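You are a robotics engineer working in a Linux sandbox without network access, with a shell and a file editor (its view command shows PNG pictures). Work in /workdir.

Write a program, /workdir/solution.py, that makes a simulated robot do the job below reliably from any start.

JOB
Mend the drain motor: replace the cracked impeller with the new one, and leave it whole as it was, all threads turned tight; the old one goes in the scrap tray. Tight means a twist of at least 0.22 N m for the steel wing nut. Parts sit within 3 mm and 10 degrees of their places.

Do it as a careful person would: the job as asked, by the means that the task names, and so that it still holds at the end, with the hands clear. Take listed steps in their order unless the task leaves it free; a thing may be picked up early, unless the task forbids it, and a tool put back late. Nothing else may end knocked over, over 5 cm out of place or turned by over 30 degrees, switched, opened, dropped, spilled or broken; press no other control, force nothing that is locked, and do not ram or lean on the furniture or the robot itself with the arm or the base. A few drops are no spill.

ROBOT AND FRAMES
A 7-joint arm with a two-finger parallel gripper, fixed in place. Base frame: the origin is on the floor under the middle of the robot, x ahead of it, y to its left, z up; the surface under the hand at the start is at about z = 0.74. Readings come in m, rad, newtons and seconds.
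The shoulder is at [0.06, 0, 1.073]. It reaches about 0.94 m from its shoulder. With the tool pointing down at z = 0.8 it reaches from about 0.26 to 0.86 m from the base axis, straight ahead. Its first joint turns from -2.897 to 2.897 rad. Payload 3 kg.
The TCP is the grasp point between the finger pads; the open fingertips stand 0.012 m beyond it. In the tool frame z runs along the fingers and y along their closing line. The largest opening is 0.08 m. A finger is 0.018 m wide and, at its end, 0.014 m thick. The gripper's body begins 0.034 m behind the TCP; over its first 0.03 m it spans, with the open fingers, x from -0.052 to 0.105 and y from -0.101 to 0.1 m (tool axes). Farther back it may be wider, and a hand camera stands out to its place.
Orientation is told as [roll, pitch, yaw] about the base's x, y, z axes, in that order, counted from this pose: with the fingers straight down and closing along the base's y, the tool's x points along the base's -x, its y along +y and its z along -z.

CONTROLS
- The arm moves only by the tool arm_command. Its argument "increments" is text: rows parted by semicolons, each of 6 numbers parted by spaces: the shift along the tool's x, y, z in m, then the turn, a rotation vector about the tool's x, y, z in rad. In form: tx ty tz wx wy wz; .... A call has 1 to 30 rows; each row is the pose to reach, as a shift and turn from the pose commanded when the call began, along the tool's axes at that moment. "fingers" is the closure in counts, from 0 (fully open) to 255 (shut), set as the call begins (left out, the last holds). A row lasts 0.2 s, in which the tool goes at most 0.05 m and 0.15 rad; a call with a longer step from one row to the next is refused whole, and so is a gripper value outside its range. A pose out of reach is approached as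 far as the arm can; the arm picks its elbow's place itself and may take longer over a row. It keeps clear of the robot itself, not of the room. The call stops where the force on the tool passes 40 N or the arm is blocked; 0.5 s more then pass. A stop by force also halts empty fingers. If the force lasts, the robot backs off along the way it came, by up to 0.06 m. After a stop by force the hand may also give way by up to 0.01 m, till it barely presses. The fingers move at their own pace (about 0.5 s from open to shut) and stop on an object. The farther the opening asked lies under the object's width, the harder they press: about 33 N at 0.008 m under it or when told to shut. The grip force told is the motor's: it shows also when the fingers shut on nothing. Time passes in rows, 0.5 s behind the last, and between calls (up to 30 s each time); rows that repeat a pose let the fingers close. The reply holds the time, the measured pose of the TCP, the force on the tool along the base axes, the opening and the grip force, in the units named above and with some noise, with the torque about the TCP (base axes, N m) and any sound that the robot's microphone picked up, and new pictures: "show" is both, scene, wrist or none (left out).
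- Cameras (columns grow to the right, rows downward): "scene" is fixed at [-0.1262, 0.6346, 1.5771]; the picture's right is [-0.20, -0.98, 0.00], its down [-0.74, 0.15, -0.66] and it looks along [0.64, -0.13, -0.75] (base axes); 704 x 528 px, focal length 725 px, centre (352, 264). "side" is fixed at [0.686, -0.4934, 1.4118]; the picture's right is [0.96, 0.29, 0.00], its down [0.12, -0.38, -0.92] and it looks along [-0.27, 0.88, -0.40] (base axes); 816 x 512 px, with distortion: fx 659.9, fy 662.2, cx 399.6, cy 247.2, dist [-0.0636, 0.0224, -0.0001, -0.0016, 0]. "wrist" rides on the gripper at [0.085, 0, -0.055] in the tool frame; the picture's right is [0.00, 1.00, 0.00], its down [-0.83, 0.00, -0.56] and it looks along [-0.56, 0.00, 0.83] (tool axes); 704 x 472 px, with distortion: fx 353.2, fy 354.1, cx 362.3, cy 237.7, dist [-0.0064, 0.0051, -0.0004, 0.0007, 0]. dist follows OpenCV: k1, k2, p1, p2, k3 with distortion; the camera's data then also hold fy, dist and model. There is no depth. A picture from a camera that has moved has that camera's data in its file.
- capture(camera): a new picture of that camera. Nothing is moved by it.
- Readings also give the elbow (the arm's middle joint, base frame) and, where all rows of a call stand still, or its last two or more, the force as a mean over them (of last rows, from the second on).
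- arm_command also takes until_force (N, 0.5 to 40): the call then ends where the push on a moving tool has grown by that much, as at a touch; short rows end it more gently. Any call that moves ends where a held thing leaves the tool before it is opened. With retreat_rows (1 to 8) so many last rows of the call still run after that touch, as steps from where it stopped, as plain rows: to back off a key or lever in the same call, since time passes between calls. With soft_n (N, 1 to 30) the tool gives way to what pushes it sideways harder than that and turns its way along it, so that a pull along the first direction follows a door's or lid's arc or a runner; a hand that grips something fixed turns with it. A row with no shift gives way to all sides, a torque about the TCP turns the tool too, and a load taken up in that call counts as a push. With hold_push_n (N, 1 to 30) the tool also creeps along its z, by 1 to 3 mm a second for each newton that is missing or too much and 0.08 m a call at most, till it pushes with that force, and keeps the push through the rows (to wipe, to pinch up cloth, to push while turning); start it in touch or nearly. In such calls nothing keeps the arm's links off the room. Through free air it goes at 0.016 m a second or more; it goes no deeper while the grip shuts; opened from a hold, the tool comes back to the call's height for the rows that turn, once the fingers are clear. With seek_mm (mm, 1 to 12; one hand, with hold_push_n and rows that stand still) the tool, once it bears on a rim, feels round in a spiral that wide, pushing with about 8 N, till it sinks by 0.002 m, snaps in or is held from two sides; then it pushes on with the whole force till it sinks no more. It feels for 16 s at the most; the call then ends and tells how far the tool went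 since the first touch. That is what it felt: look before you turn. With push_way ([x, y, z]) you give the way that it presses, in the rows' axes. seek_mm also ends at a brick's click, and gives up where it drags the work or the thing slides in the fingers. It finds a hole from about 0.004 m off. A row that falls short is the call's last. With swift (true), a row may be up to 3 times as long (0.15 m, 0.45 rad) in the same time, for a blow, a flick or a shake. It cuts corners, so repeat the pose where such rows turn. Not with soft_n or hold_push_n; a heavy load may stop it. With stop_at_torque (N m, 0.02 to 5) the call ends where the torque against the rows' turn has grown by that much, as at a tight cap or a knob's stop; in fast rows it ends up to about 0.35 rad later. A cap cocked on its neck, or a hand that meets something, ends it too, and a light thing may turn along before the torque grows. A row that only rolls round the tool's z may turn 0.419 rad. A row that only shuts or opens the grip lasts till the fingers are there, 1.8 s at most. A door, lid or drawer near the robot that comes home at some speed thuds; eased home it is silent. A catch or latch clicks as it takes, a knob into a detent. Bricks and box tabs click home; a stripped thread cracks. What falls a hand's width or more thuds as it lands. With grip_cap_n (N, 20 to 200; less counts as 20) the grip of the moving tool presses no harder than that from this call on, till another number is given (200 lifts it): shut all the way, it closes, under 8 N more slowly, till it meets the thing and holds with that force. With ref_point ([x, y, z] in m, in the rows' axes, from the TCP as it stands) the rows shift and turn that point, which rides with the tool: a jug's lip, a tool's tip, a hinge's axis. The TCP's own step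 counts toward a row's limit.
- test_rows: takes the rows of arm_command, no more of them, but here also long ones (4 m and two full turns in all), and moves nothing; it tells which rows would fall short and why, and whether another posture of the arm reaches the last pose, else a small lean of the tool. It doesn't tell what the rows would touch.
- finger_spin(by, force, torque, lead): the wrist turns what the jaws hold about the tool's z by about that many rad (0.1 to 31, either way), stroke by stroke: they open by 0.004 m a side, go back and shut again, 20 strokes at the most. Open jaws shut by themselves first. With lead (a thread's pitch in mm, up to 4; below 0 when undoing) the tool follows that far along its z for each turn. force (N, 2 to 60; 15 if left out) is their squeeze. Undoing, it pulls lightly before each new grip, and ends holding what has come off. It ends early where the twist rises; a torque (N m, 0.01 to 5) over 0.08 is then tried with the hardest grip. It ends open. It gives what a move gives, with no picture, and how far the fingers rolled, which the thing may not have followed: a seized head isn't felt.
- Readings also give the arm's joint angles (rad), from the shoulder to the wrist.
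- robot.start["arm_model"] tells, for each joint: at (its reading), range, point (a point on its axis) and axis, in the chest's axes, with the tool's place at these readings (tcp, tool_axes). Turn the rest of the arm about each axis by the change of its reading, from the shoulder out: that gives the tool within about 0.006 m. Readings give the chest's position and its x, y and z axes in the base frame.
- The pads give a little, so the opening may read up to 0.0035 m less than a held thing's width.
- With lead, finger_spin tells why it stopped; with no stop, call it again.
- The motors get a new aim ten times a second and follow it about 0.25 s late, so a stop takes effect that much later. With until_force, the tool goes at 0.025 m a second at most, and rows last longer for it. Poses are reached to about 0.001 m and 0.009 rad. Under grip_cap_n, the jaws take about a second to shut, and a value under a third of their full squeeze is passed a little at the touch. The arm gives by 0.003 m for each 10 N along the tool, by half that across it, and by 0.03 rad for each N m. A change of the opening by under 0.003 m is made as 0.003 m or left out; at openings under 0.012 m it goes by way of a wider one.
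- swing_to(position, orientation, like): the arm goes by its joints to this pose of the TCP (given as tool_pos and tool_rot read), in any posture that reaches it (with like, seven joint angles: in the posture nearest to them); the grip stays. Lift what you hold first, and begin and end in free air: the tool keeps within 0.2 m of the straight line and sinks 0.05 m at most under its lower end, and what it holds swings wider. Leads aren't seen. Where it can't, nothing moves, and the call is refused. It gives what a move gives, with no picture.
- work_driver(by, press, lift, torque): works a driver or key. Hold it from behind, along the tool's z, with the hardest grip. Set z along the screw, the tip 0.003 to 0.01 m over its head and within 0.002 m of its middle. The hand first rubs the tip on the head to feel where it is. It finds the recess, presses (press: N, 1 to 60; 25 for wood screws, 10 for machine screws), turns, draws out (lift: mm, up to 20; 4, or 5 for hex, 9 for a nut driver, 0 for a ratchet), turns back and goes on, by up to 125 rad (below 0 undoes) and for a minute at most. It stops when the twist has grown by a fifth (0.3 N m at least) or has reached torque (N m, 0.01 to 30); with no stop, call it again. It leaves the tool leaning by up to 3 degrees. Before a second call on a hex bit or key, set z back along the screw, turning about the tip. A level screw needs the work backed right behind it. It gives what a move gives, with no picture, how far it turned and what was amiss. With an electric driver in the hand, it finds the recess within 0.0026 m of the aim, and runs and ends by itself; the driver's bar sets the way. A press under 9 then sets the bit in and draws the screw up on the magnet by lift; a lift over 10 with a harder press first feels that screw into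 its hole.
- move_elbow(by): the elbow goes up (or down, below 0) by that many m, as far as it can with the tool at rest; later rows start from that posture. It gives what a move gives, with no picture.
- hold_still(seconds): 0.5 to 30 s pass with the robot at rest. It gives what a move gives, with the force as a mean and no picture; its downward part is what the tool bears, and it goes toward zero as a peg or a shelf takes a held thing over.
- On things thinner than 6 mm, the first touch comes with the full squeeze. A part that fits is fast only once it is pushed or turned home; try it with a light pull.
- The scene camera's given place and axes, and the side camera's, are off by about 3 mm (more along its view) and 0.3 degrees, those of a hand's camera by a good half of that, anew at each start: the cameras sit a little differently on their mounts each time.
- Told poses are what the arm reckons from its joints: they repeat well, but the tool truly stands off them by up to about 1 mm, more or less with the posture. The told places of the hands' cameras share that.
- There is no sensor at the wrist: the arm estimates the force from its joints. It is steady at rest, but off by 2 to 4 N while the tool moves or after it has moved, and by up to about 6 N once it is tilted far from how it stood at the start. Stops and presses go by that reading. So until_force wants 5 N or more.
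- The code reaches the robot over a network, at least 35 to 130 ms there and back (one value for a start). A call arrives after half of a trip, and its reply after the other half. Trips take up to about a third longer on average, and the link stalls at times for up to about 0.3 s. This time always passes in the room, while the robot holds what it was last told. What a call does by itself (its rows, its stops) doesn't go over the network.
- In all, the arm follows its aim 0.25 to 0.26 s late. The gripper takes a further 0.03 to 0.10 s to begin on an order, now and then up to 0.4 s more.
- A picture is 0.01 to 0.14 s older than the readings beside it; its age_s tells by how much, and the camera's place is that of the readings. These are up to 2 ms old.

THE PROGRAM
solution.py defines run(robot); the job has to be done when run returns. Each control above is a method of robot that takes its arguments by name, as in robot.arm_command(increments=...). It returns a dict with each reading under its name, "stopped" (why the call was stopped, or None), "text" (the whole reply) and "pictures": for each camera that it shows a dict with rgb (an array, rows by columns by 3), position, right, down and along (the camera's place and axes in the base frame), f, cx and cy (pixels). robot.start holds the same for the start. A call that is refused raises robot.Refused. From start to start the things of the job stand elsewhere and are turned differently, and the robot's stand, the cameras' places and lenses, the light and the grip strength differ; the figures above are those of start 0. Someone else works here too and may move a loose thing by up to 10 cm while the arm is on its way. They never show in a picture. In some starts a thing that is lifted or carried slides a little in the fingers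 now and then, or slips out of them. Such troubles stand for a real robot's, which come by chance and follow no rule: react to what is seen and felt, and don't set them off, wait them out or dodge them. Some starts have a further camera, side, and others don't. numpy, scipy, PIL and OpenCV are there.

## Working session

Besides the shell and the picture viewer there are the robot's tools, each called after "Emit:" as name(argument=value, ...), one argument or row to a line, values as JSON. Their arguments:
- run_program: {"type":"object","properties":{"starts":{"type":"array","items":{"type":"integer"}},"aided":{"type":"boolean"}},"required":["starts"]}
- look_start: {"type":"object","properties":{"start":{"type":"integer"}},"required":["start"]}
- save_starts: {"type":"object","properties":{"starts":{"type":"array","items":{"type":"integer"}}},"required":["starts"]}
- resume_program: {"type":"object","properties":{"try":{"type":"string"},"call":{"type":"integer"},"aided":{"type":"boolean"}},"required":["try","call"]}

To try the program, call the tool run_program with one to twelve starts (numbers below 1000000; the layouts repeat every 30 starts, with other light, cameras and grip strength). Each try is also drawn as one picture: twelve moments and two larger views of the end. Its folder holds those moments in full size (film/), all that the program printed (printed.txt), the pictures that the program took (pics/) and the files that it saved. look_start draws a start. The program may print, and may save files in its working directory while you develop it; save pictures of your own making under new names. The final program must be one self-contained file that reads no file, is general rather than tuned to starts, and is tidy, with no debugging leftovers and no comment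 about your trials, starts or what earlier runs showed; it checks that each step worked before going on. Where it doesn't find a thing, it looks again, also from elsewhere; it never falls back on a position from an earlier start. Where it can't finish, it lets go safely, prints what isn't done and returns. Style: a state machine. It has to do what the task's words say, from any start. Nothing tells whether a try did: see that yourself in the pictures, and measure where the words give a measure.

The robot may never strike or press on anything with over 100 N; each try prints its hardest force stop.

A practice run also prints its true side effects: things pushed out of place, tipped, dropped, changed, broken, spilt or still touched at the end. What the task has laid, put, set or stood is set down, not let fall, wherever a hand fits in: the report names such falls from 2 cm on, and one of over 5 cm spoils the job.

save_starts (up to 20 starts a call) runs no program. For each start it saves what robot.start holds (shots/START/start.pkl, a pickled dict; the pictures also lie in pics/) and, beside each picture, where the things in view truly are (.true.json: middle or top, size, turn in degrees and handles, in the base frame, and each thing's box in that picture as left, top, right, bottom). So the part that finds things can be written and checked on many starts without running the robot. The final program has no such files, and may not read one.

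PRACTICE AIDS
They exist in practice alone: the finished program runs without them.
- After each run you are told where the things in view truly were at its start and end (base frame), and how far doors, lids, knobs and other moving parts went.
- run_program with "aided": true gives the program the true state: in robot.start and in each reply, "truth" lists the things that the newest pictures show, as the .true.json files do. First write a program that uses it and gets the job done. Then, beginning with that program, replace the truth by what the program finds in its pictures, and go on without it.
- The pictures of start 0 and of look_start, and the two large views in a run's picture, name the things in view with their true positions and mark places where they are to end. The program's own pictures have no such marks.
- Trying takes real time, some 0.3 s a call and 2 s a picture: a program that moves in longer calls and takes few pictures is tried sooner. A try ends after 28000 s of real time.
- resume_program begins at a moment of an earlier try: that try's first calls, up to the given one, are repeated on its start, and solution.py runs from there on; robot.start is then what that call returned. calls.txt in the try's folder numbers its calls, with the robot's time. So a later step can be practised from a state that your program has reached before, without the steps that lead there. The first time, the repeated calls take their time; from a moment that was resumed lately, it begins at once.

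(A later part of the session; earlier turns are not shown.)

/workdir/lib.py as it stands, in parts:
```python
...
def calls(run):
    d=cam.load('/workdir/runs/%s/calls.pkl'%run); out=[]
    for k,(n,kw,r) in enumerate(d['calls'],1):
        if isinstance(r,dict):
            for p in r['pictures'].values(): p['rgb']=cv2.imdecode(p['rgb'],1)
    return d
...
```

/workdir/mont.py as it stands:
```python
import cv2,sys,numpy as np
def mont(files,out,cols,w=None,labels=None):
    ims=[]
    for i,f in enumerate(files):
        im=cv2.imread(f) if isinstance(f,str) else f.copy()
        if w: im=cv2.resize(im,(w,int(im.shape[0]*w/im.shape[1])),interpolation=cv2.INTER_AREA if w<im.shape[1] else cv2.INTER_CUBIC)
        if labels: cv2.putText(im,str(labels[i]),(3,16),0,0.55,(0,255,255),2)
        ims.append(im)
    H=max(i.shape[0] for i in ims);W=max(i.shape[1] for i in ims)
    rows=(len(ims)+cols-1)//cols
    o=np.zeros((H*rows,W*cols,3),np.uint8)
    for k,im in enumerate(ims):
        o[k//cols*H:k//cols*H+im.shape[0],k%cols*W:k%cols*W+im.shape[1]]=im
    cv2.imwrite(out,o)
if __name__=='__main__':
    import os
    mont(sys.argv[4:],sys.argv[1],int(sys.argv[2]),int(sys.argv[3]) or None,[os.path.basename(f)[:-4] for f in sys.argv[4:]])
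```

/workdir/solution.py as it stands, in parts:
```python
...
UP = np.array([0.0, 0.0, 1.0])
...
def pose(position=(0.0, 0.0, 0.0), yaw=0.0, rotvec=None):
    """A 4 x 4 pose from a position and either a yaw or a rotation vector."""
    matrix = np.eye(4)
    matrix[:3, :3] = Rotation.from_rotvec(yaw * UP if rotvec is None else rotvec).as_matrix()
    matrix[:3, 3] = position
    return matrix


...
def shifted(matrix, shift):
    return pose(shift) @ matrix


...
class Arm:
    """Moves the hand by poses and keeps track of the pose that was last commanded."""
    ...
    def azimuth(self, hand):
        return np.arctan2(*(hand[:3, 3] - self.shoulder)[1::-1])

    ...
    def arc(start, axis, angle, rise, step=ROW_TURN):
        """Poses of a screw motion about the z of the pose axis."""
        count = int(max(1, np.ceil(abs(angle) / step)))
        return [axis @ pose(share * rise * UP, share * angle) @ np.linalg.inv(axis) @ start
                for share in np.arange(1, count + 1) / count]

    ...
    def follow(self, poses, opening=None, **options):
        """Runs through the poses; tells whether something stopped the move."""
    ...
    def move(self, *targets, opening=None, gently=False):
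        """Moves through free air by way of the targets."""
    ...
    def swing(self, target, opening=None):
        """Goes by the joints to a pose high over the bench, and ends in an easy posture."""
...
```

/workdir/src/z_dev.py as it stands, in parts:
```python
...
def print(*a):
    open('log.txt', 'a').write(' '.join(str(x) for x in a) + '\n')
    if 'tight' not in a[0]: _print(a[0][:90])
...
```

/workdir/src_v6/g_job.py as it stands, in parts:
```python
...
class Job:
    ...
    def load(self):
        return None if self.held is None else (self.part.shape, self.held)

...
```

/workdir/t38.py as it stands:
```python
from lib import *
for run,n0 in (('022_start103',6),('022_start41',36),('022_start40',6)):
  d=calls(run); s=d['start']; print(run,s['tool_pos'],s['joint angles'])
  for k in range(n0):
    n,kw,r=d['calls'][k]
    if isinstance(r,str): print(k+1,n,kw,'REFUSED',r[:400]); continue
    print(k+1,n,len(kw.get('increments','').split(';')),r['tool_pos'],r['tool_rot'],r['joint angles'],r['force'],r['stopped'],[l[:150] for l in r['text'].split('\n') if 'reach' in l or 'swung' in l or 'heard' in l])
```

```bash
cd /workdir; cat > t41.py <<'E'
import pickle,glob,numpy as np,os
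from lib import *
np.set_printoptions(suppress=True,linewidth=200,precision=2)
S={}
for p in glob.glob('shots/*/start.pkl'):
    S[int(p.split('/')[1])]=pickle.load(open(p,'rb'))
for r in sorted(os.listdir('runs')):
    if r[:3] in ('021','022') and os.path.exists(f'runs/{r}/calls.pkl'):
        try: S[int(r.split('start')[1])]=calls(r)['start']
        except Exception as e: print(r,e)
for k in sorted(S):
    s=S[k]; p=np.array(s['tool_pos']); 
    print(k,k%30,p,'az %.2f r %.2f'%(np.arctan2(p[1],p[0]-.06),np.hypot(p[1],p[0]-.06)),np.array(s['tool_rot']),np.array(s['joint angles']),np.array(s['elbow']),np.array(s['pictures']['scene']['position']), 'side' in s['pictures'])
E
python3 t41.py; python3 t38.py
```

```text
0 0 [0.34 0.29 1.13] az 0.81 r 0.40 [0. 0. 0.] [ 0.79 -0.49  0.02  2.4   0.01  1.23  0.8 ] [ 0.01 -0.05  1.39] [-0.13  0.63  1.58] True
1 1 [0.51 0.21 1.11] az 0.44 r 0.50 [0. 0. 0.] [ 0.42 -0.18  0.02  2.17  0.    1.16  0.43] [0.08 0.01 1.4 ] [-0.49  0.58  1.83] True
2 2 [-0.01  0.46  1.11] az 1.71 r 0.46 [-0.  0. -0.] [ 0.85 -0.42  0.77  2.27  0.31  1.2   1.46] [-0.03 -0.02  1.39] [ 0.15 -0.16  1.37] True
3 3 [0.51 0.22 1.07] az 0.45 r 0.50 [ 0.  0. -0.] [ 0.45 -0.14  0.    2.24  0.    1.05  0.46] [0.09 0.02 1.4 ] [-0.52  0.55  1.78] True
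4 4 [0.04 0.42 1.1 ] az 1.63 r 0.42 [ 0. -0.  0.] [ 1.1  -0.48  0.47  2.43  0.23  1.16  1.43] [-0.01 -0.05  1.39] [ 0.48 -0.12  1.88] True
5 5 [-0.03  0.43  1.08] az 1.78 r 0.44 [0. 0. 0.] [ 1.06 -0.44  0.65  2.4   0.29  1.12  1.54] [-0.02 -0.04  1.39] [-0.7   0.54  2.2 ] True
6 6 [-0.08  0.41  1.09] az 1.89 r 0.43 [0. 0. 0.] [ 1.45 -0.39  0.41  2.39  0.17  1.12  1.75] [ 0.02 -0.05  1.39] [-0.47  0.57  1.47] True
7 7 [0.52 0.2  1.09] az 0.41 r 0.50 [ 0.  0. -0.] [ 0.4  -0.16  0.    2.21  0.    1.09  0.41] [0.09 0.01 1.4 ] [-0.29  0.62  1.93] True
8 8 [0.16 0.46 1.17] az 1.35 r 0.47 [0. 0. 0.] [ 1.32 -0.29  0.03  2.12  0.01  1.31  1.34] [ 0.06 -0.01  1.4 ] [ 0.39 -0.14  1.51] True
9 9 [0.36 0.21 1.11] az 0.61 r 0.37 [ 0. -0.  0.] [ 0.67 -0.59 -0.05  2.54 -0.03  1.19  0.64] [-0.02 -0.07  1.38] [-0.06  0.53  1.61] True
10 10 [0.47 0.2  1.12] az 0.45 r 0.45 [0. 0. 0.] [ 0.44 -0.31  0.02  2.28  0.01  1.18  0.45] [ 0.04 -0.01  1.4 ] [ 0.2  -0.35  1.39] True
11 11 [0.29 0.48 1.12] az 1.11 r 0.53 [ 0. -0.  0.] [ 1.08 -0.08  0.03  2.04  0.    1.18  1.11] [0.08 0.05 1.4 ] [-0.4   0.74  1.43] True
12 12 [0.41 0.34 1.17] az 0.76 r 0.49 [0. 0. 0.] [ 0.73 -0.24  0.03  2.07  0.01  1.32  0.76] [0.06 0.01 1.4 ] [-0.33  0.92  1.36] True
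13 13 [0.15 0.35 1.11] az 1.31 r 0.36 [-0.  0.  0.] [ 1.29 -0.6   0.02  2.55  0.01  1.19  1.3 ] [ 0.03 -0.11  1.38] [-0.44  0.66  1.57] True
14 14 [0.05 0.53 1.11] az 1.59 r 0.53 [-0.  0.  0.] [ 1.26 -0.1   0.32  2.08  0.04  1.16  1.56] [0.05 0.05 1.4 ] [0.31 0.02 1.57] True
15 15 [-0.12  0.44  1.14] az 1.95 r 0.47 [0. 0. 0.] [ 1.65 -0.28  0.27  2.18  0.08  1.24  1.89] [ 0.04 -0.01  1.4 ] [ 0.27 -0.23  1.4 ] True
16 16 [0.03 0.52 1.12] az 1.63 r 0.52 [0. 0. 0.] [ 0.92 -0.16  0.67  2.09  0.11  1.18  1.55] [0.03 0.04 1.4 ] [ 0.52 -0.16  1.38] True
17 17 [0.48 0.07 1.1 ] az 0.17 r 0.43 [0. 0. 0.] [ 0.15 -0.39  0.02  2.4   0.01  1.14  0.17] [ 0.02 -0.    1.4 ] [0.34 0.58 1.57] True
18 18 [0.36 0.32 1.16] az 0.81 r 0.44 [0. 0. 0.] [ 0.78 -0.37  0.03  2.22  0.01  1.29  0.8 ] [ 0.03 -0.02  1.4 ] [-0.32  0.79  1.48] True
19 19 [0.08 0.52 1.16] az 1.53 r 0.52 [0. 0. 0.] [ 1.24 -0.12  0.27  1.98  0.04  1.28  1.5 ] [0.05 0.05 1.4 ] [-0.38  0.69  1.37] True
20 20 [ 0.35 -0.17  1.13] az -0.54 r 0.33 [0. 0. 0.] [-0.35 -0.72 -0.15  2.58 -0.1   1.28 -0.44] [-0.08  0.04  1.36] [ 1.06 -0.13  1.64] True
21 21 [0.47 0.23 1.13] az 0.52 r 0.47 [0. 0. 0.] [ 0.49 -0.26  0.02  2.2   0.01  1.21  0.51] [0.06 0.   1.4 ] [-0.43  0.69  1.83] True
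22 22 [-0.1   0.47  1.16] az 1.90 r 0.50 [0. 0. 0.] [ 1.03 -0.28  0.78  2.05  0.2   1.3   1.74] [-0.01  0.    1.39] [ 0.31 -0.08  1.53] True
23 23 [ 0.48 -0.24  1.12] az -0.53 r 0.48 [0. 0. 0.] [ 0.28 -0.32 -0.74  2.18 -0.23  1.21 -0.35] [ 0.04 -0.07  1.39] [0.33 0.47 1.63] True
24 24 [0.47 0.29 1.13] az 0.61 r 0.50 [0. 0. 0.] [ 0.6  -0.18  0.01  2.11  0.    1.21  0.61] [0.08 0.01 1.4 ] [-0.3   0.51  1.56] True
25 25 [0.5  0.07 1.11] az 0.16 r 0.45 [0. 0. 0.] [ 0.15 -0.34  0.02  2.32  0.01  1.16  0.16] [ 0.03 -0.    1.4 ] [0.24 0.82 1.9 ] True
26 26 [ 0.45 -0.17  1.08] az -0.40 r 0.43 [ 0.  0. -0.] [-0.15 -0.38 -0.23  2.43 -0.09  1.09 -0.33] [ 0.02 -0.01  1.4 ] [0.07 0.94 1.76] True
27 27 [0.06 0.44 1.15] az 1.57 r 0.44 [ 0. -0.  0.] [ 1.14 -0.42  0.38  2.28  0.16  1.26  1.43] [ 0.01 -0.04  1.39] [ 0.5  -0.34  1.73] True
28 28 [-0.05  0.4   1.16] az 1.84 r 0.41 [ 0. -0.  0.] [ 1.28 -0.53  0.46  2.3   0.23  1.33  1.62] [-0.   -0.08  1.38] [-0.29  0.71  1.5 ] True
29 29 [0.17 0.44 1.17] az 1.33 r 0.45 [ 0.  0. -0.] [ 1.3  -0.35  0.03  2.18  0.01  1.3   1.32] [ 0.05 -0.03  1.4 ] [ 0.64 -0.15  1.4 ] True
30 0 [-0.05  0.47  1.12] az 1.80 r 0.48 [0. 0. 0.] [ 0.92 -0.35  0.79  2.2   0.27  1.21  1.58] [-0.02 -0.01  1.39] [0.53 0.03 1.64] True
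31 1 [-0.07  0.49  1.1 ] az 1.83 r 0.51 [-0.  0. -0.] [ 0.86 -0.22  0.92  2.15  0.19  1.14  1.68] [-0.    0.03  1.39] [ 0.38 -0.12  1.53] True
32 2 [0.35 0.33 1.08] az 0.85 r 0.44 [ 0. -0.  0.] [ 0.85 -0.32  0.    2.39  0.    1.07  0.85] [ 0.05 -0.02  1.4 ] [-0.47  0.68  1.38] True
33 3 [0.   0.53 1.14] az 1.68 r 0.53 [0. 0. 0.] [ 0.6  -0.19  1.01  2.    0.17  1.24  1.55] [0.01 0.05 1.39] [ 0.56 -0.08  1.41] True
34 4 [0.44 0.24 1.15] az 0.56 r 0.45 [0. 0. 0.] [ 0.54 -0.34  0.02  2.22  0.01  1.26  0.56] [ 0.04 -0.01  1.4 ] [-0.35  0.8   1.39] True
35 5 [0.36 0.39 1.13] az 0.92 r 0.49 [0. 0. 0.] [ 0.91 -0.2   0.01  2.14  0.    1.21  0.92] [0.07 0.01 1.4 ] [ 0.34 -0.23  1.53] True
36 6 [-0.06  0.38  1.16] az 1.88 r 0.40 [0. 0. 0.] [ 1.55 -0.53  0.28  2.35  0.14  1.31  1.75] [ 0.03 -0.09  1.39] [-0.34  0.92  1.47] True
37 7 [0.35 0.33 1.11] az 0.85 r 0.44 [-0.  0.  0.] [ 0.84 -0.34  0.01  2.34  0.01  1.15  0.85] [ 0.04 -0.02  1.4 ] [-0.12  0.7   1.58] True
38 8 [0.4  0.16 1.16] az 0.45 r 0.37 [0. 0. 0.] [ 0.38 -0.59  0.05  2.4   0.03  1.33  0.42] [-0.04 -0.04  1.38] [-0.27  0.71  1.44] True
39 9 [0.39 0.14 1.14] az 0.42 r 0.36 [0. 0. 0.] [ 0.37 -0.65  0.04  2.49  0.02  1.3   0.39] [-0.06 -0.04  1.37] [ 0.71 -0.07  1.53] True
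40 10 [0.   0.41 1.14] az 1.71 r 0.42 [0. 0. 0.] [ 0.99 -0.55  0.61  2.32  0.31  1.3   1.43] [-0.04 -0.06  1.38] [ 0.29 -0.06  1.59] True
41 11 [-0.17  0.47  1.1 ] az 2.03 r 0.52 [0. 0. 0.] [ 1.52 -0.12  0.49  2.13  0.06  1.12  1.98] [0.02 0.04 1.4 ] [-0.41  0.63  1.57] True
42 12 [0.43 0.22 1.09] az 0.53 r 0.43 [ 0. -0.  0.] [ 0.51 -0.36  0.02  2.41  0.01  1.1   0.52] [ 0.03 -0.02  1.4 ] [-0.36  0.56  1.48] True
43 13 [-0.02  0.5   1.16] az 1.73 r 0.51 [0. 0. 0.] [ 0.63 -0.31  0.98  2.02  0.27  1.31  1.51] [-0.02  0.02  1.39] [ 0.27 -0.02  1.5 ] True
44 14 [0.12 0.46 1.13] az 1.45 r 0.47 [0. 0. 0.] [ 1.28 -0.28  0.15  2.23  0.05  1.19  1.41] [ 0.04 -0.01  1.4 ] [-0.42  0.85  1.89] True
45 15 [0.4  0.13 1.07] az 0.37 r 0.37 [ 0. -0.  0.] [ 0.35 -0.57  0.02  2.61  0.01  1.1   0.36] [-0.04 -0.03  1.38] [-0.56  0.74  1.85] True
46 16 [0.26 0.41 1.07] az 1.12 r 0.46 [0. 0. 0.] [ 1.11 -0.27  0.01  2.37  0.    1.04  1.12] [ 0.06 -0.    1.4 ] [0.41 0.01 1.59] True
47 17 [0.36 0.38 1.07] az 0.90 r 0.48 [0. 0. 0.] [ 0.89 -0.19  0.01  2.28  0.    1.05  0.9 ] [0.07 0.02 1.4 ] [ 0.42 -0.29  1.64] True
48 18 [0.28 0.4  1.14] az 1.07 r 0.45 [0. 0. 0.] [ 1.15 -0.33 -0.07  2.25 -0.03  1.22  1.09] [ 0.06 -0.02  1.4 ] [-0.41  0.61  1.47] True
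49 19 [-0.09  0.45  1.17] az 1.88 r 0.47 [0. 0. 0.] [ 1.35 -0.33  0.47  2.13  0.15  1.31  1.76] [ 0.02 -0.02  1.4 ] [ 0.4  -0.07  1.63] True
50 20 [0.44 0.15 1.15] az 0.38 r 0.41 [ 0.  0. -0.] [ 0.36 -0.46  0.02  2.32  0.01  1.28  0.37] [-0.   -0.02  1.39] [ 1.18 -0.03  1.52] True
100 10 [0.45 0.19 1.16] az 0.45 r 0.43 [ 0.  0. -0.] [ 0.41 -0.4   0.03  2.25  0.01  1.29  0.44] [ 0.02 -0.02  1.4 ] [-0.65  0.85  1.62] True
101 11 [0.12 0.42 1.17] az 1.44 r 0.42 [0. 0. 0.] [ 1.33 -0.45  0.09  2.27  0.04  1.32  1.4 ] [ 0.04 -0.06  1.39] [ 0.34 -0.18  1.35] True
102 12 [0.3  0.38 1.11] az 1.02 r 0.45 [0. 0. 0.] [ 1.23 -0.33 -0.19  2.3  -0.07  1.16  1.07] [ 0.07 -0.03  1.4 ] [-0.22  0.54  1.61] True
103 13 [-0.16  0.38  1.1 ] az 2.11 r 0.44 [0. 0. 0.] [ 1.   -0.65  0.95  2.34  0.54  1.26  1.66] [-0.08 -0.09  1.35] [ 0.38 -0.1   1.45] True
104 14 [0.29 0.41 1.17] az 1.06 r 0.48 [ 0.  0. -0.] [ 1.04 -0.27  0.02  2.11  0.01  1.3   1.05] [ 0.06 -0.    1.4 ] [-0.29  0.67  1.58] True
105 15 [0.24 0.31 1.16] az 1.04 r 0.36 [-0.   -0.    0.01] [ 0.13 -0.84  0.66  2.4   0.48  1.48  0.56] [-0.14  0.02  1.33] [ 0.31 -0.17  1.45] True
106 16 [0.4  0.12 1.17] az 0.33 r 0.36 [0. 0. 0.] [ 0.26 -0.63  0.06  2.41  0.04  1.37  0.3 ] [-0.06 -0.03  1.38] [-0.2   0.65  1.67] True
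107 17 [0.39 0.18 1.09] az 0.51 r 0.38 [0. 0. 0.] [ 0.46 -0.54  0.04  2.56  0.02  1.12  0.49] [-0.02 -0.04  1.39] [ 0.32 -0.4   1.5 ] True
022_start103 [-0.1642, 0.3762, 1.0983] [1.005, -0.649, 0.946, 2.342, 0.541, 1.264, 1.662]
1 arm_command 3 [-0.1644, 0.3761, 1.1498] [0.0, 0.0, 0.0] [1.007, -0.665, 0.881, 2.236, 0.506, 1.393, 1.672] [1.1, -1.3, 0.1] None []
2 swing_to {'position': [0.03102430908297496, 0.541942083434136, 1.15], 'orientation': [0.0, 0.0, 0.7813156649847853], 'like': [1.6242217036671713, 0.0, 0.0, 2.1, 0.0, 1.2, 0.8429060386823859]} REFUSED it found no way there; nothing moved
3 arm_command 8 [-0.0337, 0.4873, 1.1503] [0.0, -0.002, 0.522] [-0.119, -1.407, 1.012, 1.976, 1.168, 1.998, 0.387] [0.2, -0.9, 0.5] None ["out of reach, approached as far as the arm can: row 5 (row 5: the arm would meet the robot's body; short by 0.012 m and 0.035 rad)"]
4 arm_command 2 [-0.0339, 0.4871, 1.1492] [0.002, -0.004, 0.522] [-0.117, -1.408, 1.014, 1.979, 1.169, 1.995, 0.389] [0.2, -1.3, 0.8] None []
5 swing_to {'position': [0.03102430908297496, 0.541942083434136, 1.15], 'orientation': [0.0, 0.0, 0.7813156649847853], 'like': [1.6242217036671713, 0.0, 0.0, 2.1, 0.0, 1.2, 0.8429060386823859]} REFUSED it found no way there; nothing moved
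6 arm_command 4 [-0.033, 0.4874, 1.1493] [0.002, -0.004, 0.522] [-0.119, -1.407, 1.014, 1.977, 1.169, 1.995, 0.387] [-0.6, -0.2, 0.7] None ["out of reach, approached as far as the arm can: row 1 (row 1: the arm would meet the robot's body; short by 0.027 m and 0.087 rad)"]
022_start41 [-0.1682, 0.466, 1.0951] [1.522, -0.117, 0.489, 2.126, 0.061, 1.121, 1.977]
1 arm_command 3 [-0.168, 0.466, 1.095] [0.0, 0.0, 0.004] [1.522, -0.117, 0.489, 2.128, 0.061, 1.121, 1.977] [1.2, 1.0, 0.4] stopped in row 1: the arm was blocked (arm near the robot's body); the commanded pose is now the measured one []
2 arm_command 3 [-0.168, 0.466, 1.0949] [0.0, -0.002, 0.004] [1.52, -0.119, 0.489, 2.128, 0.061, 1.121, 1.977] [0.5, 0.9, 0.7] stopped in row 1: the arm was blocked (arm near the robot's body); the commanded pose is now the measured one []
3 arm_command 3 [-0.168, 0.466, 1.0949] [0.0, -0.002, 0.004] [1.518, -0.119, 0.49, 2.128, 0.061, 1.121, 1.977] [1.1, 0.0, 1.1] stopped in row 1: the arm was blocked (arm near the robot's body); the commanded pose is now the measured one []
4 arm_command 3 [-0.168, 0.466, 1.0949] [0.0, -0.002, 0.004] [1.518, -0.119, 0.49, 2.128, 0.061, 1.121, 1.977] [0.6, 1.3, 0.3] stopped in row 1: the arm was blocked (arm near the robot's body); the commanded pose is now the measured one []
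5 arm_command 3 [-0.168, 0.466, 1.0949] [0.0, -0.002, 0.004] [1.517, -0.119, 0.492, 2.128, 0.061, 1.121, 1.977] [0.1, 0.2, 2.2] stopped in row 1: the arm was blocked (arm near the robot's body); the commanded pose is now the measured one []
6 arm_command 3 [-0.169, 0.4658, 1.1111] [0.002, 0.0, 0.002] [1.625, -0.126, 0.386, 2.098, 0.051, 1.157, 1.986] [0.9, 0.2, 1.4] stopped in row 2: the arm was blocked (arm near the robot's body); the commanded pose is now the measured one []
7 arm_command 2 [-0.1686, 0.4657, 1.1103] [0.0, 0.0, 0.004] [1.623, -0.124, 0.387, 2.098, 0.051, 1.157, 1.986] [0.1, -0.5, 1.5] stopped in row 1: the arm was blocked (arm near the robot's body); the commanded pose is now the measured one []
8 arm_command 2 [-0.1686, 0.4657, 1.1103] [0.0, 0.0, 0.004] [1.621, -0.124, 0.389, 2.098, 0.051, 1.159, 1.986] [-0.2, 0.7, 0.8] stopped in row 1: the arm was blocked (arm near the robot's body); the commanded pose is now the measured one []
9 arm_command 2 [-0.1685, 0.4657, 1.1502] [0.0, 0.0, 0.004] [1.728, -0.138, 0.283, 2.018, 0.04, 1.257, 1.993] [0.0, -1.4, 1.4] None []
10 swing_to 1 [0.1118, 0.5344, 1.1502] [-0.002, 0.002, 0.776] [1.452, -0.075, 0.021, 1.951, 0.002, 1.267, 0.695] [0.5, 0.2, 0.0] None []
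11 arm_command 2 [0.1117, 0.5344, 1.1503] [-0.002, 0.002, 0.776] [1.452, -0.075, 0.023, 1.953, 0.002, 1.267, 0.696] [0.3, 0.2, -0.1] None []
12 arm_command 1 [0.1117, 0.5345, 1.1502] [-0.002, 0.002, 0.776] [1.452, -0.075, 0.023, 1.953, 0.002, 1.267, 0.696] [0.4, 0.2, 0.0] None []
13 arm_command 7 [0.223, 0.6559, 1.0395] [0.004, 0.002, 0.114] [1.368, 0.415, -0.051, 1.578, 0.026, 1.145, 1.199] [-0.2, 0.1, 1.2] None []
14 arm_command 1 [0.2226, 0.6558, 1.0399] [0.006, 0.002, 0.115] [1.368, 0.415, -0.051, 1.58, 0.024, 1.143, 1.197] [0.7, -0.3, 1.0] None []
15 arm_command 17 [0.2227, 0.6562, 0.9603] [-0.005, -0.002, 2.115] [1.126, 0.504, 0.239, 1.667, -0.141, 0.983, -0.703] [0.3, -0.3, 1.2] None []
16 arm_command 1 [0.2226, 0.6562, 0.9604] [-0.005, -0.002, 2.114] [1.126, 0.504, 0.237, 1.667, -0.141, 0.983, -0.702] [0.3, -0.3, 1.4] None []
17 arm_command 17 [0.2232, 0.6561, 0.9606] [0.002, 0.002, -2.171] [0.85, 0.569, 0.571, 1.655, -0.351, 1.021, -2.578] [0.1, 0.4, 2.0] None []
18 arm_command 1 [0.2232, 0.6561, 0.9605] [0.002, 0.002, -2.169] [0.85, 0.569, 0.571, 1.655, -0.351, 1.021, -2.58] [0.0, 0.4, 2.0] None []
19 move_elbow 1 [0.2228, 0.6562, 0.9605] [0.0, 0.002, -2.171] [0.988, 0.529, 0.401, 1.66, -0.239, 0.998, -2.642] [0.1, 0.5, 1.6] None ['out of reach, approached as far as the arm can: row 1']
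20 arm_command 15 [0.1843, 0.6986, 0.9677] [0.002, 0.0, 2.354] [1.293, 0.6, 0.129, 1.478, -0.082, 1.07, -0.916] [0.4, 1.2, 0.8] None []
21 arm_command 1 [0.1845, 0.6985, 0.9676] [0.002, 0.0, 2.356] [1.293, 0.6, 0.129, 1.478, -0.082, 1.07, -0.916] [0.4, 1.3, 0.8] None []
22 arm_command 3 [0.1841, 0.6989, 0.9119] [0.002, 0.002, 2.381] [1.316, 0.668, 0.099, 1.513, -0.075, 0.967, -0.944] [-0.4, -0.1, 1.6] None []
23 arm_command 1 [0.1841, 0.6988, 0.912] [0.002, 0.002, 2.381] [1.316, 0.668, 0.099, 1.513, -0.075, 0.967, -0.944] [-0.4, 0.0, 1.7] None []
24 arm_command 2 [0.184, 0.6986, 0.9119] [-0.005, -0.003, 2.372] [1.316, 0.663, 0.098, 1.524, -0.073, 0.953, -0.935] [0.3, -0.8, 1.9] None []
25 arm_command 9 [0.1846, 0.6991, 0.8769] [0.002, 0.002, 2.372] [1.314, 0.721, 0.099, 1.52, -0.084, 0.908, -0.93] [0.1, -0.2, 1.5] None []
26 arm_command 2 [0.1846, 0.6991, 0.8771] [0.002, 0.002, 2.372] [1.314, 0.719, 0.099, 1.52, -0.084, 0.909, -0.93] [0.0, -0.1, 1.6] None []
27 arm_command 1 [0.1842, 0.6987, 0.8771] [0.004, 0.002, 2.372] [1.314, 0.719, 0.099, 1.522, -0.084, 0.909, -0.93] [-1.3, -2.9, 3.0] None []
28 arm_command 4 [0.1842, 0.6987, 0.8774] [0.002, 0.0, -2.531] [1.121, 0.747, 0.342, 1.518, -0.29, 0.927, -2.197] [-1.1, 1.0, 1.6] None []
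29 arm_command 2 [0.1842, 0.6987, 0.8774] [0.002, 0.0, -2.533] [1.122, 0.747, 0.342, 1.518, -0.29, 0.927, -2.196] [-1.0, 2.0, -3.5] None []
30 arm_command 11 [0.1842, 0.6988, 0.9019] [0.005, -0.002, 0.6] [1.555, 0.686, -0.201, 1.525, 0.159, 0.942, 0.705] [-0.2, -0.1, 0.0] None []
31 arm_command 2 [0.1847, 0.6984, 0.8772] [0.002, 0.0, 0.609] [1.546, 0.723, -0.188, 1.525, 0.161, 0.906, 0.695] [-0.8, 0.1, 1.5] None []
32 arm_command 1 [0.1845, 0.6986, 0.8771] [0.002, 0.0, 0.609] [1.546, 0.724, -0.188, 1.525, 0.161, 0.906, 0.695] [-0.7, 1.2, 1.8] None []
33 arm_command 8 [0.1839, 0.6985, 0.8777] [0.002, 0.0, -2.531] [1.1, 0.752, 0.372, 1.517, -0.316, 0.932, -2.185] [0.2, -4.3, 1.5] None []
34 arm_command 2 [0.1839, 0.6985, 0.8777] [0.002, 0.0, -2.531] [1.1, 0.752, 0.372, 1.518, -0.316, 0.934, -2.183] [0.7, 1.5, -6.5] None []
35 arm_command 11 [0.1841, 0.6992, 0.9021] [0.005, 0.002, 0.609] [1.532, 0.686, -0.173, 1.518, 0.14, 0.948, 0.709] [0.8, 1.2, 0.8] None []
36 arm_command 2 [0.1839, 0.6989, 0.8775] [0.004, 0.002, 0.613] [1.525, 0.721, -0.162, 1.525, 0.141, 0.904, 0.702] [-0.7, 0.4, 0.6] None []
022_start40 [0.0021, 0.4143, 1.144] [0.986, -0.55, 0.606, 2.321, 0.314, 1.302, 1.433]
1 arm_command 2 [0.0022, 0.4143, 1.1503] [0.0, 0.0, 0.002] [0.984, -0.553, 0.602, 2.307, 0.312, 1.316, 1.433] [0.7, -0.3, -0.2] None []
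2 swing_to 1 [0.0708, 0.4256, 1.1496] [0.0, 0.0, 0.796] [1.492, -0.419, 0.047, 2.3, 0.019, 1.26, 0.733] [0.7, 0.0, -0.6] None []
3 arm_command 2 [0.0711, 0.4258, 1.1503] [0.0, -0.002, 0.783] [1.487, -0.419, 0.049, 2.299, 0.021, 1.262, 0.742] [0.7, -0.5, -1.1] None []
4 arm_command 1 [0.0712, 0.4258, 1.1504] [0.0, -0.002, 0.783] [1.487, -0.419, 0.049, 2.299, 0.021, 1.262, 0.742] [0.7, -0.5, -1.1] None []
5 arm_command 7 [0.1909, 0.5517, 1.04] [0.002, -0.004, 0.126] [1.321, 0.086, 0.017, 2.044, -0.005, 1.009, 1.216] [0.2, 0.3, -0.9] None []
6 arm_command 1 [0.1906, 0.5516, 1.0402] [0.002, -0.004, 0.127] [1.323, 0.086, 0.017, 2.046, -0.005, 1.009, 1.216] [0.2, 0.2, -0.9] None []
```

```bash
cd /workdir; python3 - <<'E'
from lib import *
d=calls('022_start103'); 
for k in range(8):
    n,kw,r=d['calls'][k]
    if isinstance(r,str): print(k+1,r); continue
    print(k+1,n,r['tool_pos'],r['elbow'],r['joint angles'])
print(d['calls'][2][2]['text'])
print(d['start']['arm_model'])
E
ls runs/022_start103 runs/022_start103/film runs/022_start103/pics | head -40
```

```text
1 arm_command [-0.1644, 0.3761, 1.1498] [-0.0762, -0.0959, 1.354] [1.007, -0.665, 0.881, 2.236, 0.506, 1.393, 1.672]
2 it found no way there; nothing moved
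3 arm_command [-0.0337, 0.4873, 1.1503] [-0.234, 0.1061, 1.1682] [-0.119, -1.407, 1.012, 1.976, 1.168, 1.998, 0.387]
4 arm_command [-0.0339, 0.4871, 1.1492] [-0.234, 0.105, 1.1671] [-0.117, -1.408, 1.014, 1.979, 1.169, 1.995, 0.389]
5 it found no way there; nothing moved
6 arm_command [-0.033, 0.4874, 1.1493] [-0.2342, 0.1061, 1.168] [-0.119, -1.407, 1.014, 1.977, 1.169, 1.995, 0.387]
7 arm_command [-0.0331, 0.4875, 1.1504] [-0.2342, 0.1061, 1.168] [-0.12, -1.405, 1.012, 1.976, 1.168, 1.995, 0.389]
8 it found no way there; nothing moved
time_s: 10.1
tool_pos: [-0.0337, 0.4873, 1.1503]
tool_rot: [0.0, -0.002, 0.522]
force: [0.2, -0.9, 0.5]
wrist_torque: [-0.05, 0.05, 0.06]
width: 0.08
finger_force: 0.1
joint angles: [-0.119, -1.407, 1.012, 1.976, 1.168, 1.998, 0.387]
elbow: [-0.234, 0.1061, 1.1682]
out of reach, approached as far as the arm can: row 5 (row 5: the arm would meet the robot's body; short by 0.012 m and 0.035 rad)
joints allow a turn about the tool's z of: [0.0, 0.0]
chest position: [-0.0, 0.0001, 1.0729]
chest axes: [[1.0, -0.0001, 0.0], [0.0001, 1.0, 0.0], [0.0, 0.0, 1.0]]
{'at': [1.00601, -0.64909, 0.94684, 2.34241, 0.54105, 1.26449, 1.66208], 'range': [[-2.86234, 2.86234], [-1.72788, 1.72788], [-2.86234, 2.86234], [0.10472, 3.03687], [-2.86234, 2.86234], [-0.57596, 3.12414], [-3.64774, 2.07694]], 'point': [[0.06, 0.0, 0.0], [0.06, 0.0, 0.0], [-0.0422, -0.1614, 0.2517], [-0.0782, -0.0931, 0.2809], [-0.156, 0.2888, 0.2322], [-0.156, 0.2888, 0.2322], [-0.1641, 0.3764, 0.1251]], 'axis': [[0.0, 0.0, 1.0], [-0.8447, 0.5352, 0.0], [-0.3235, -0.5106, 0.7966], [-0.8396, -0.2334, -0.4906], [-0.0873, 0.9492, -0.3023], [-0.9958, -0.0914, 0.0004], [-0.0004, -0.0008, -1.0]], 'slides': [False, False, False, False, False, False, False], 'tcp': [-0.1641, 0.3763, 0.0251],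 'tool_axes': [[-1.0, -0.0003, 0.0004], [-0.0003, 1.0, -0.0008], [-0.0004, -0.0008, -1.0]]}
runs/022_start103:
calls.pkl
calls.txt
film
film.png
log.txt
pics
printed.txt
solution.py

runs/022_start103/film:
00_0s.png
01_24s.png
02_46s.png
03_65s.png
04_83s.png
05_102s.png
06_129s.png
07_155s.png
08_192s.png
09_231s.png
10_270s.png
11_307s.png

runs/022_start103/pics:
000_scene.json
000_scene.png
000_side.json
000_side.png
000_wrist.json
000_wrist.png
```

View /workdir/runs/022_start103/film.png

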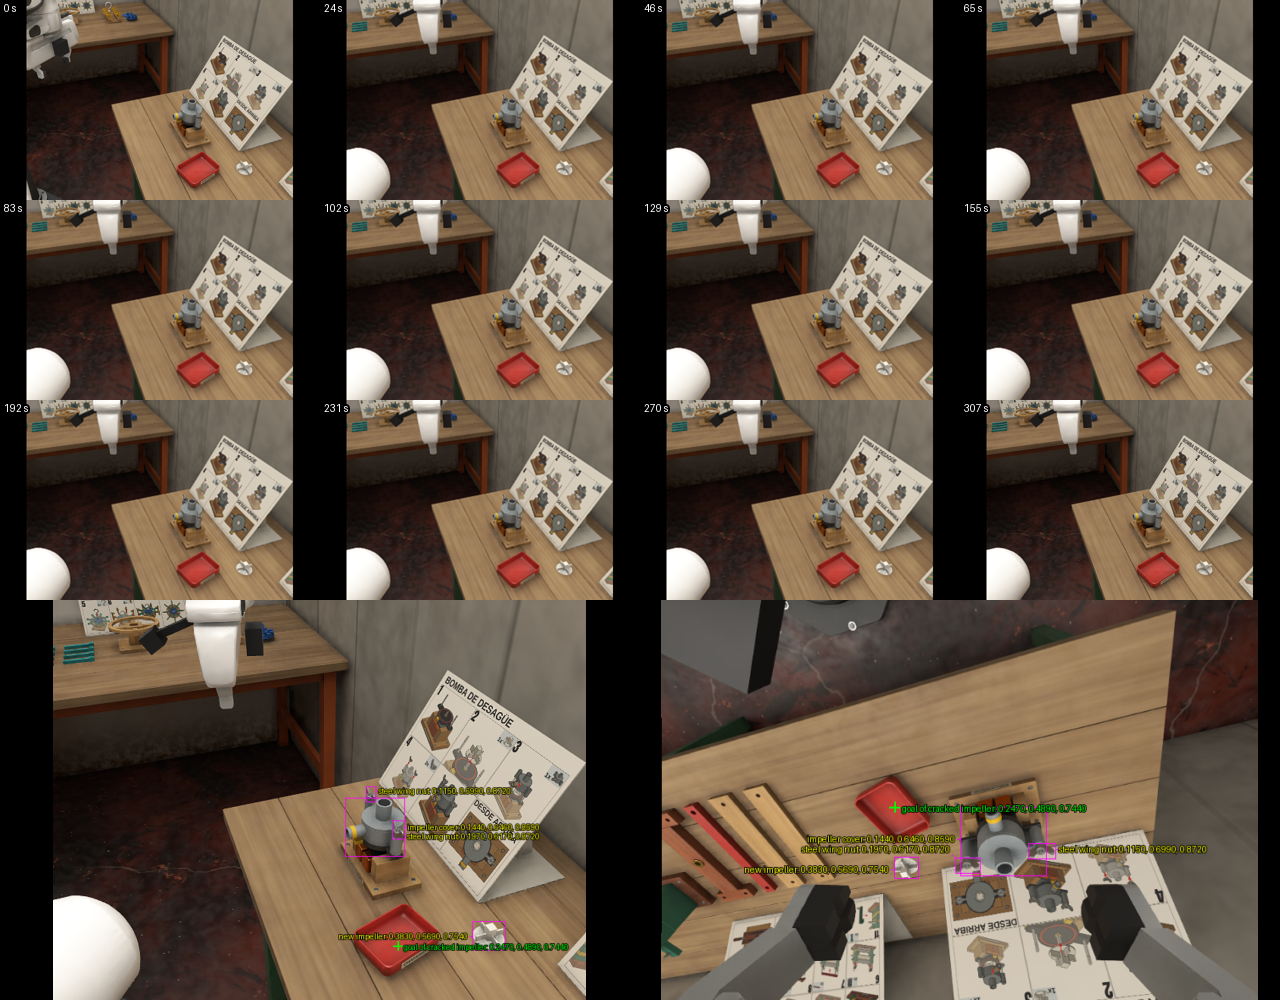

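```bash
cd /workdir; cat > t42.py <<'E'
import pickle,glob,numpy as np,os,cv2,json
from lib import *
np.set_printoptions(suppress=True,linewidth=200,precision=2)
S={}
for p in glob.glob('shots/*/start.pkl'):
    S[int(p.split('/')[1])]=pickle.load(open(p,'rb'))
for r in ('022_start103','022_start41'):
    S[int(r.split('start')[1])]=calls(r)['start']
def proj(c,P):
    d=P-np.array(c['position']); z=d@np.array(c['along']); 
    return np.c_[c['cx']+c['f']*(d@np.array(c['right']))/z, c['cy']+c.get('fy',c['f'])*(d@np.array(c['down']))/z],z
tiles=[]
for k in sorted(S,reverse=True):
    for name in ('side','scene'):
        c=S[k]['pictures'][name]; im=np.array(c['rgb'])[...,::-1].copy()
        P=np.array([[-.165,.175,z] for z in np.linspace(1.0,1.6,7)])
        uv,z=proj(c,P); h,w=im.shape[:2]
        ok=(z>0)&(uv[:,0]>0)&(uv[:,0]<w)&(uv[:,1]>0)&(uv[:,1]<h)
        if ok.sum()>=3 and len(tiles)<12:
            for p in uv[ok]: cv2.circle(im,tuple(int(v) for v in p),4,(0,255,0),-1)
            im=cv2.resize(im,(480,330)); cv2.putText(im,f'{k} {name}',(5,20),0,.7,(0,255,255),2); tiles.append(im)
print(len(tiles))
while len(tiles)%3: tiles.append(tiles[-1]*0)
cv2.imwrite('o.png',np.vstack([np.hstack(tiles[i:i+3]) for i in range(0,len(tiles),3)]))
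E
python3 t42.py
```

```text
12
```

View /workdir/o.png

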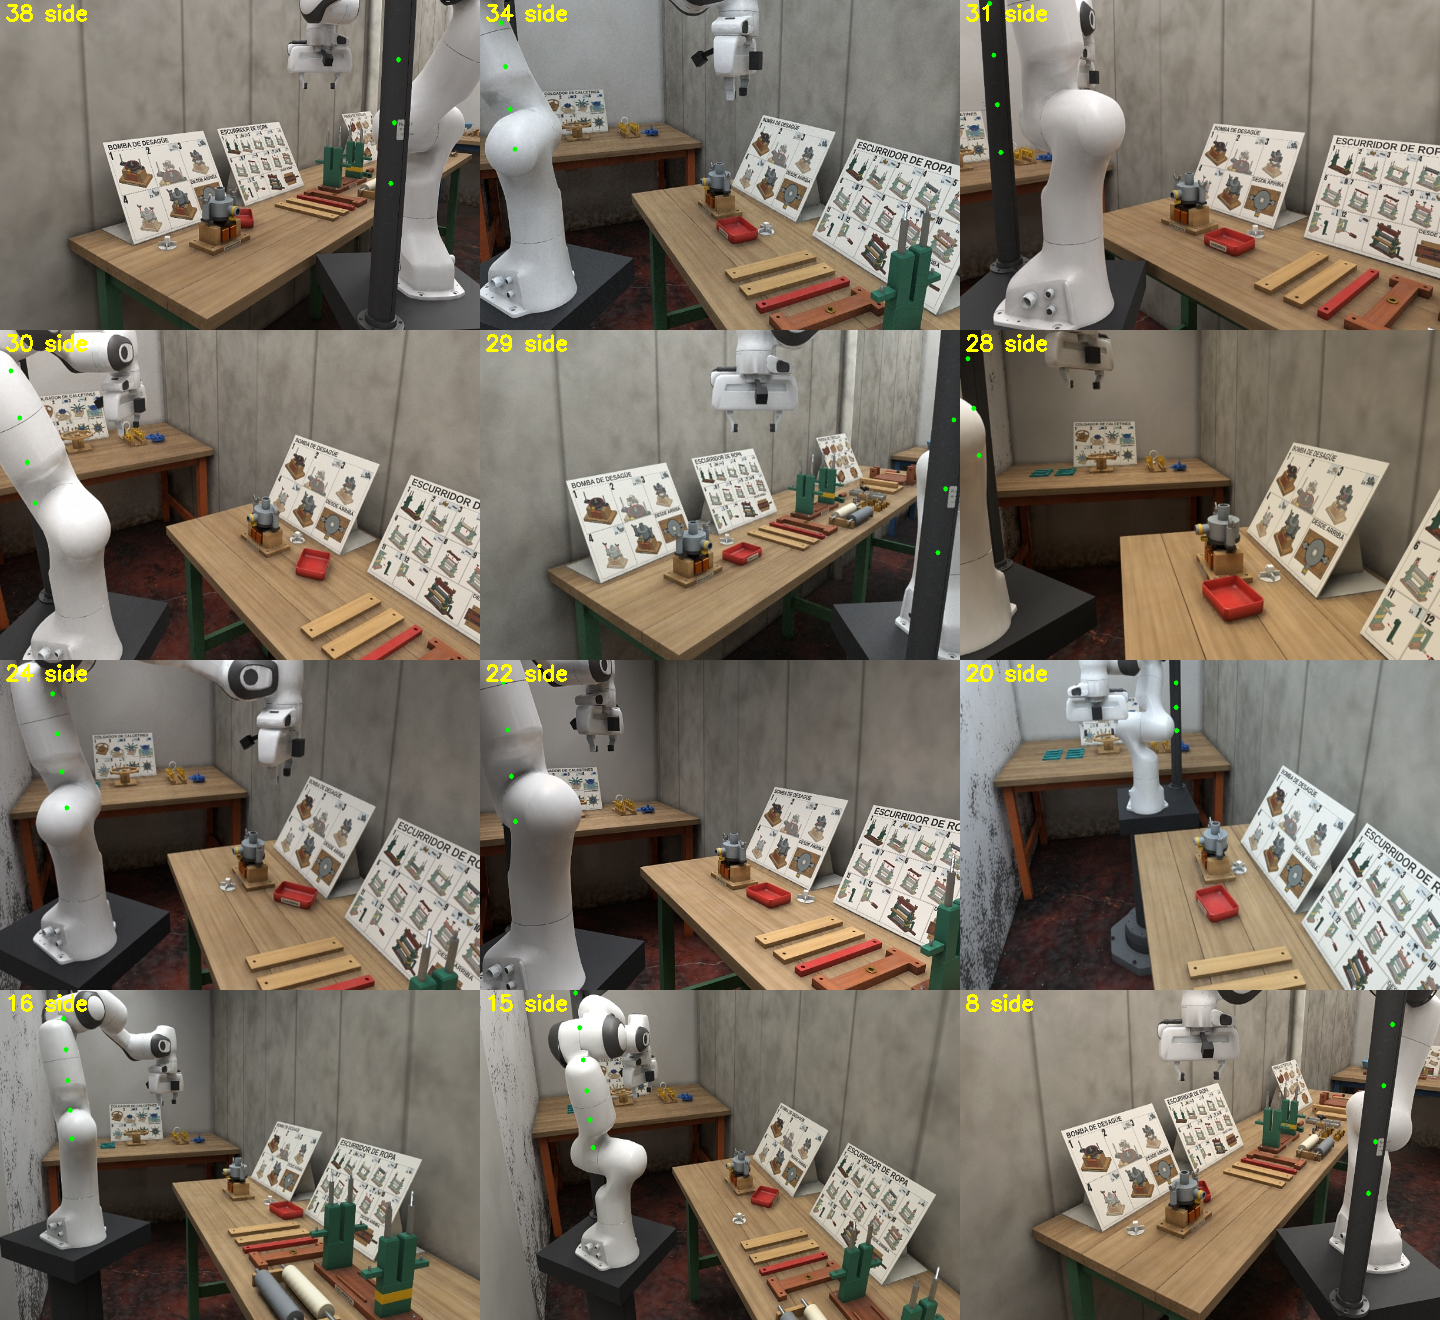

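```bash
cd /workdir; python3 - <<'E'
import cv2,numpy as np
T=[]
for r in ('022_start103','022_start41'):
    T.append(np.hstack([cv2.resize(cv2.imread(f'runs/{r}/pics/000_{n}.png'),(520,370)) for n in ('scene','side','wrist')]))
cv2.imwrite('o.png',np.vstack(T))
E
cat runs/022_start103/pics/000_side.json | head -c 600; echo; grep -n "" runs/022_start103/log.txt | head -12
```

```text
{"position": [-0.7161, 0.6952, 1.2858], "right": [-0.1504, -0.9886, 0.0], "down": [-0.3352, 0.051, -0.9408], "along": [0.9301, -0.1415, -0.339], "f": 659.9, "cx": 399.6, "cy": 247.2, "fy": 662.2, "dist": [-0.0636, 0.0224, -0.0001, -0.0016, 0], "model": "radial", "age_s": 0.048}
1:   0.0 s  find_pump  #0 cpu 1
2:Trouble: the hand did not arrive (out of reach).
3:  10.1 s  recover  #3 cpu 6
4:  10.1 s  find_pump  #3 cpu 6
5:Trouble: the hand did not arrive (out of reach).
6:  17.5 s  recover  #6 cpu 11
7:  17.5 s  find_pump  #6 cpu 11
8:Trouble: the hand did not arrive (out of reach).
9:  25.2 s  recover  #9 cpu 17
10:  25.2 s  find_pump  #9 cpu 17
11:Trouble: the hand did not arrive (out of reach).
12:  32.6 s  recover  #12 cpu 22
```

View /workdir/o.png

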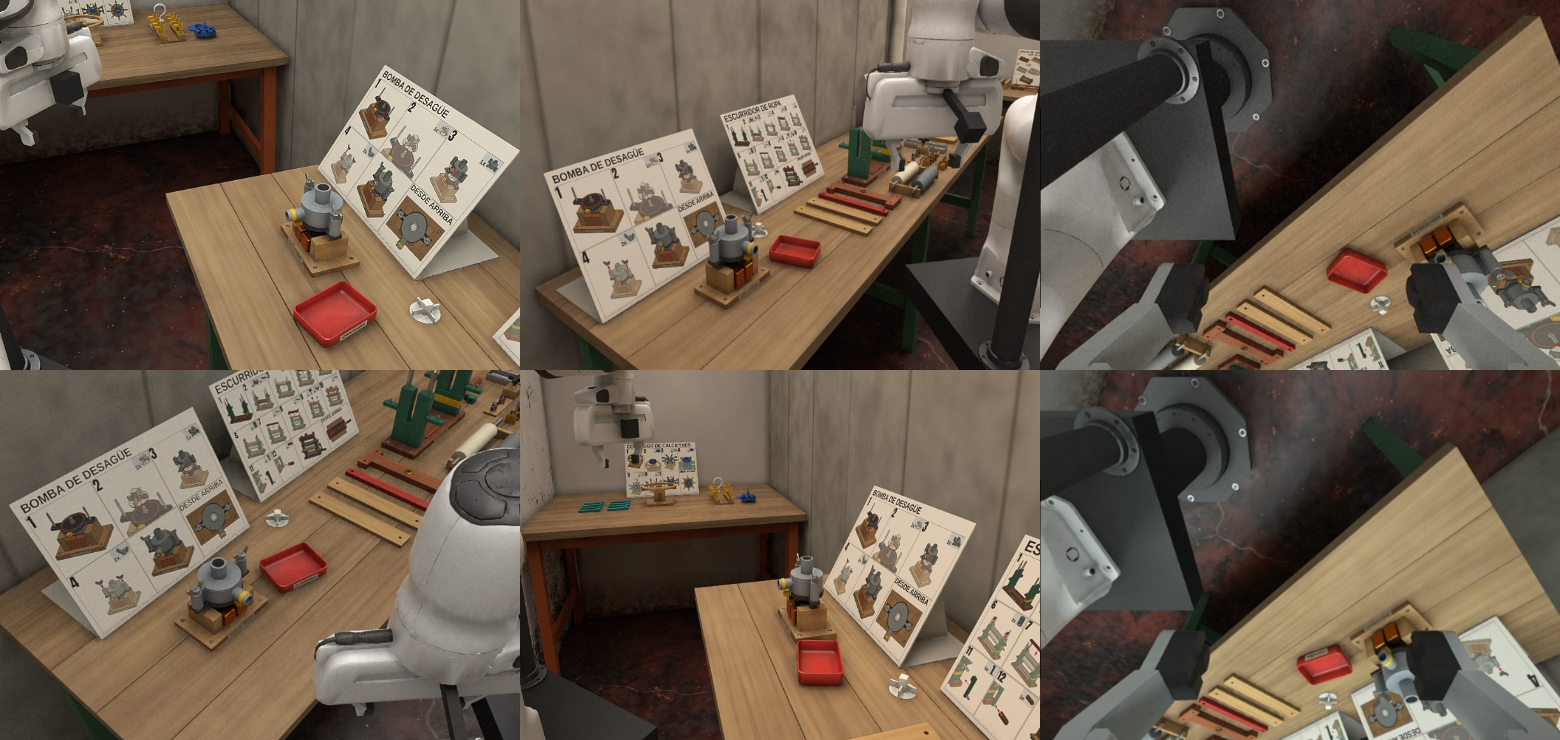

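```bash
cd /workdir; cat > src/x_probe.py <<'E'

def run(robot):
    arm = Arm(robot)
    def show(tag):
        r = arm.reply
        print(tag, r['tool_pos'], r['joint angles'], r['elbow'], r['force'], (r['stopped'] or '')[:70], [l[:110] for l in r['text'].split('\n') if 'out of reach' in l])
    az = arm.azimuth(arm.hand)
    print('az', az)
    for k in range(6):
        az = arm.azimuth(arm.hand)
        if az < 1.45: break
        arm.follow(arm.arc(arm.aim, pose(arm.shoulder), 1.4 - az, 0.0, 0.06))
        arm.aim = arm.hand
        show('arc')
    try:
        arm.move(shifted(arm.aim, (1.15 - arm.aim[2, 3]) * UP)); show('up')
    except Trouble as t: show(str(t))
    target = pose((0.031, 0.542, 1.15), 0.78)
    try:
        arm.swing(target); show('swing')
    except Trouble as t: show(str(t))
E
cp solution.py sol_dev_v6.py; cat src/{a_head,b_geom,e_arm,x_probe}.py > solution.py; python3 -m py_compile solution.py
```

```text
(no output)
```

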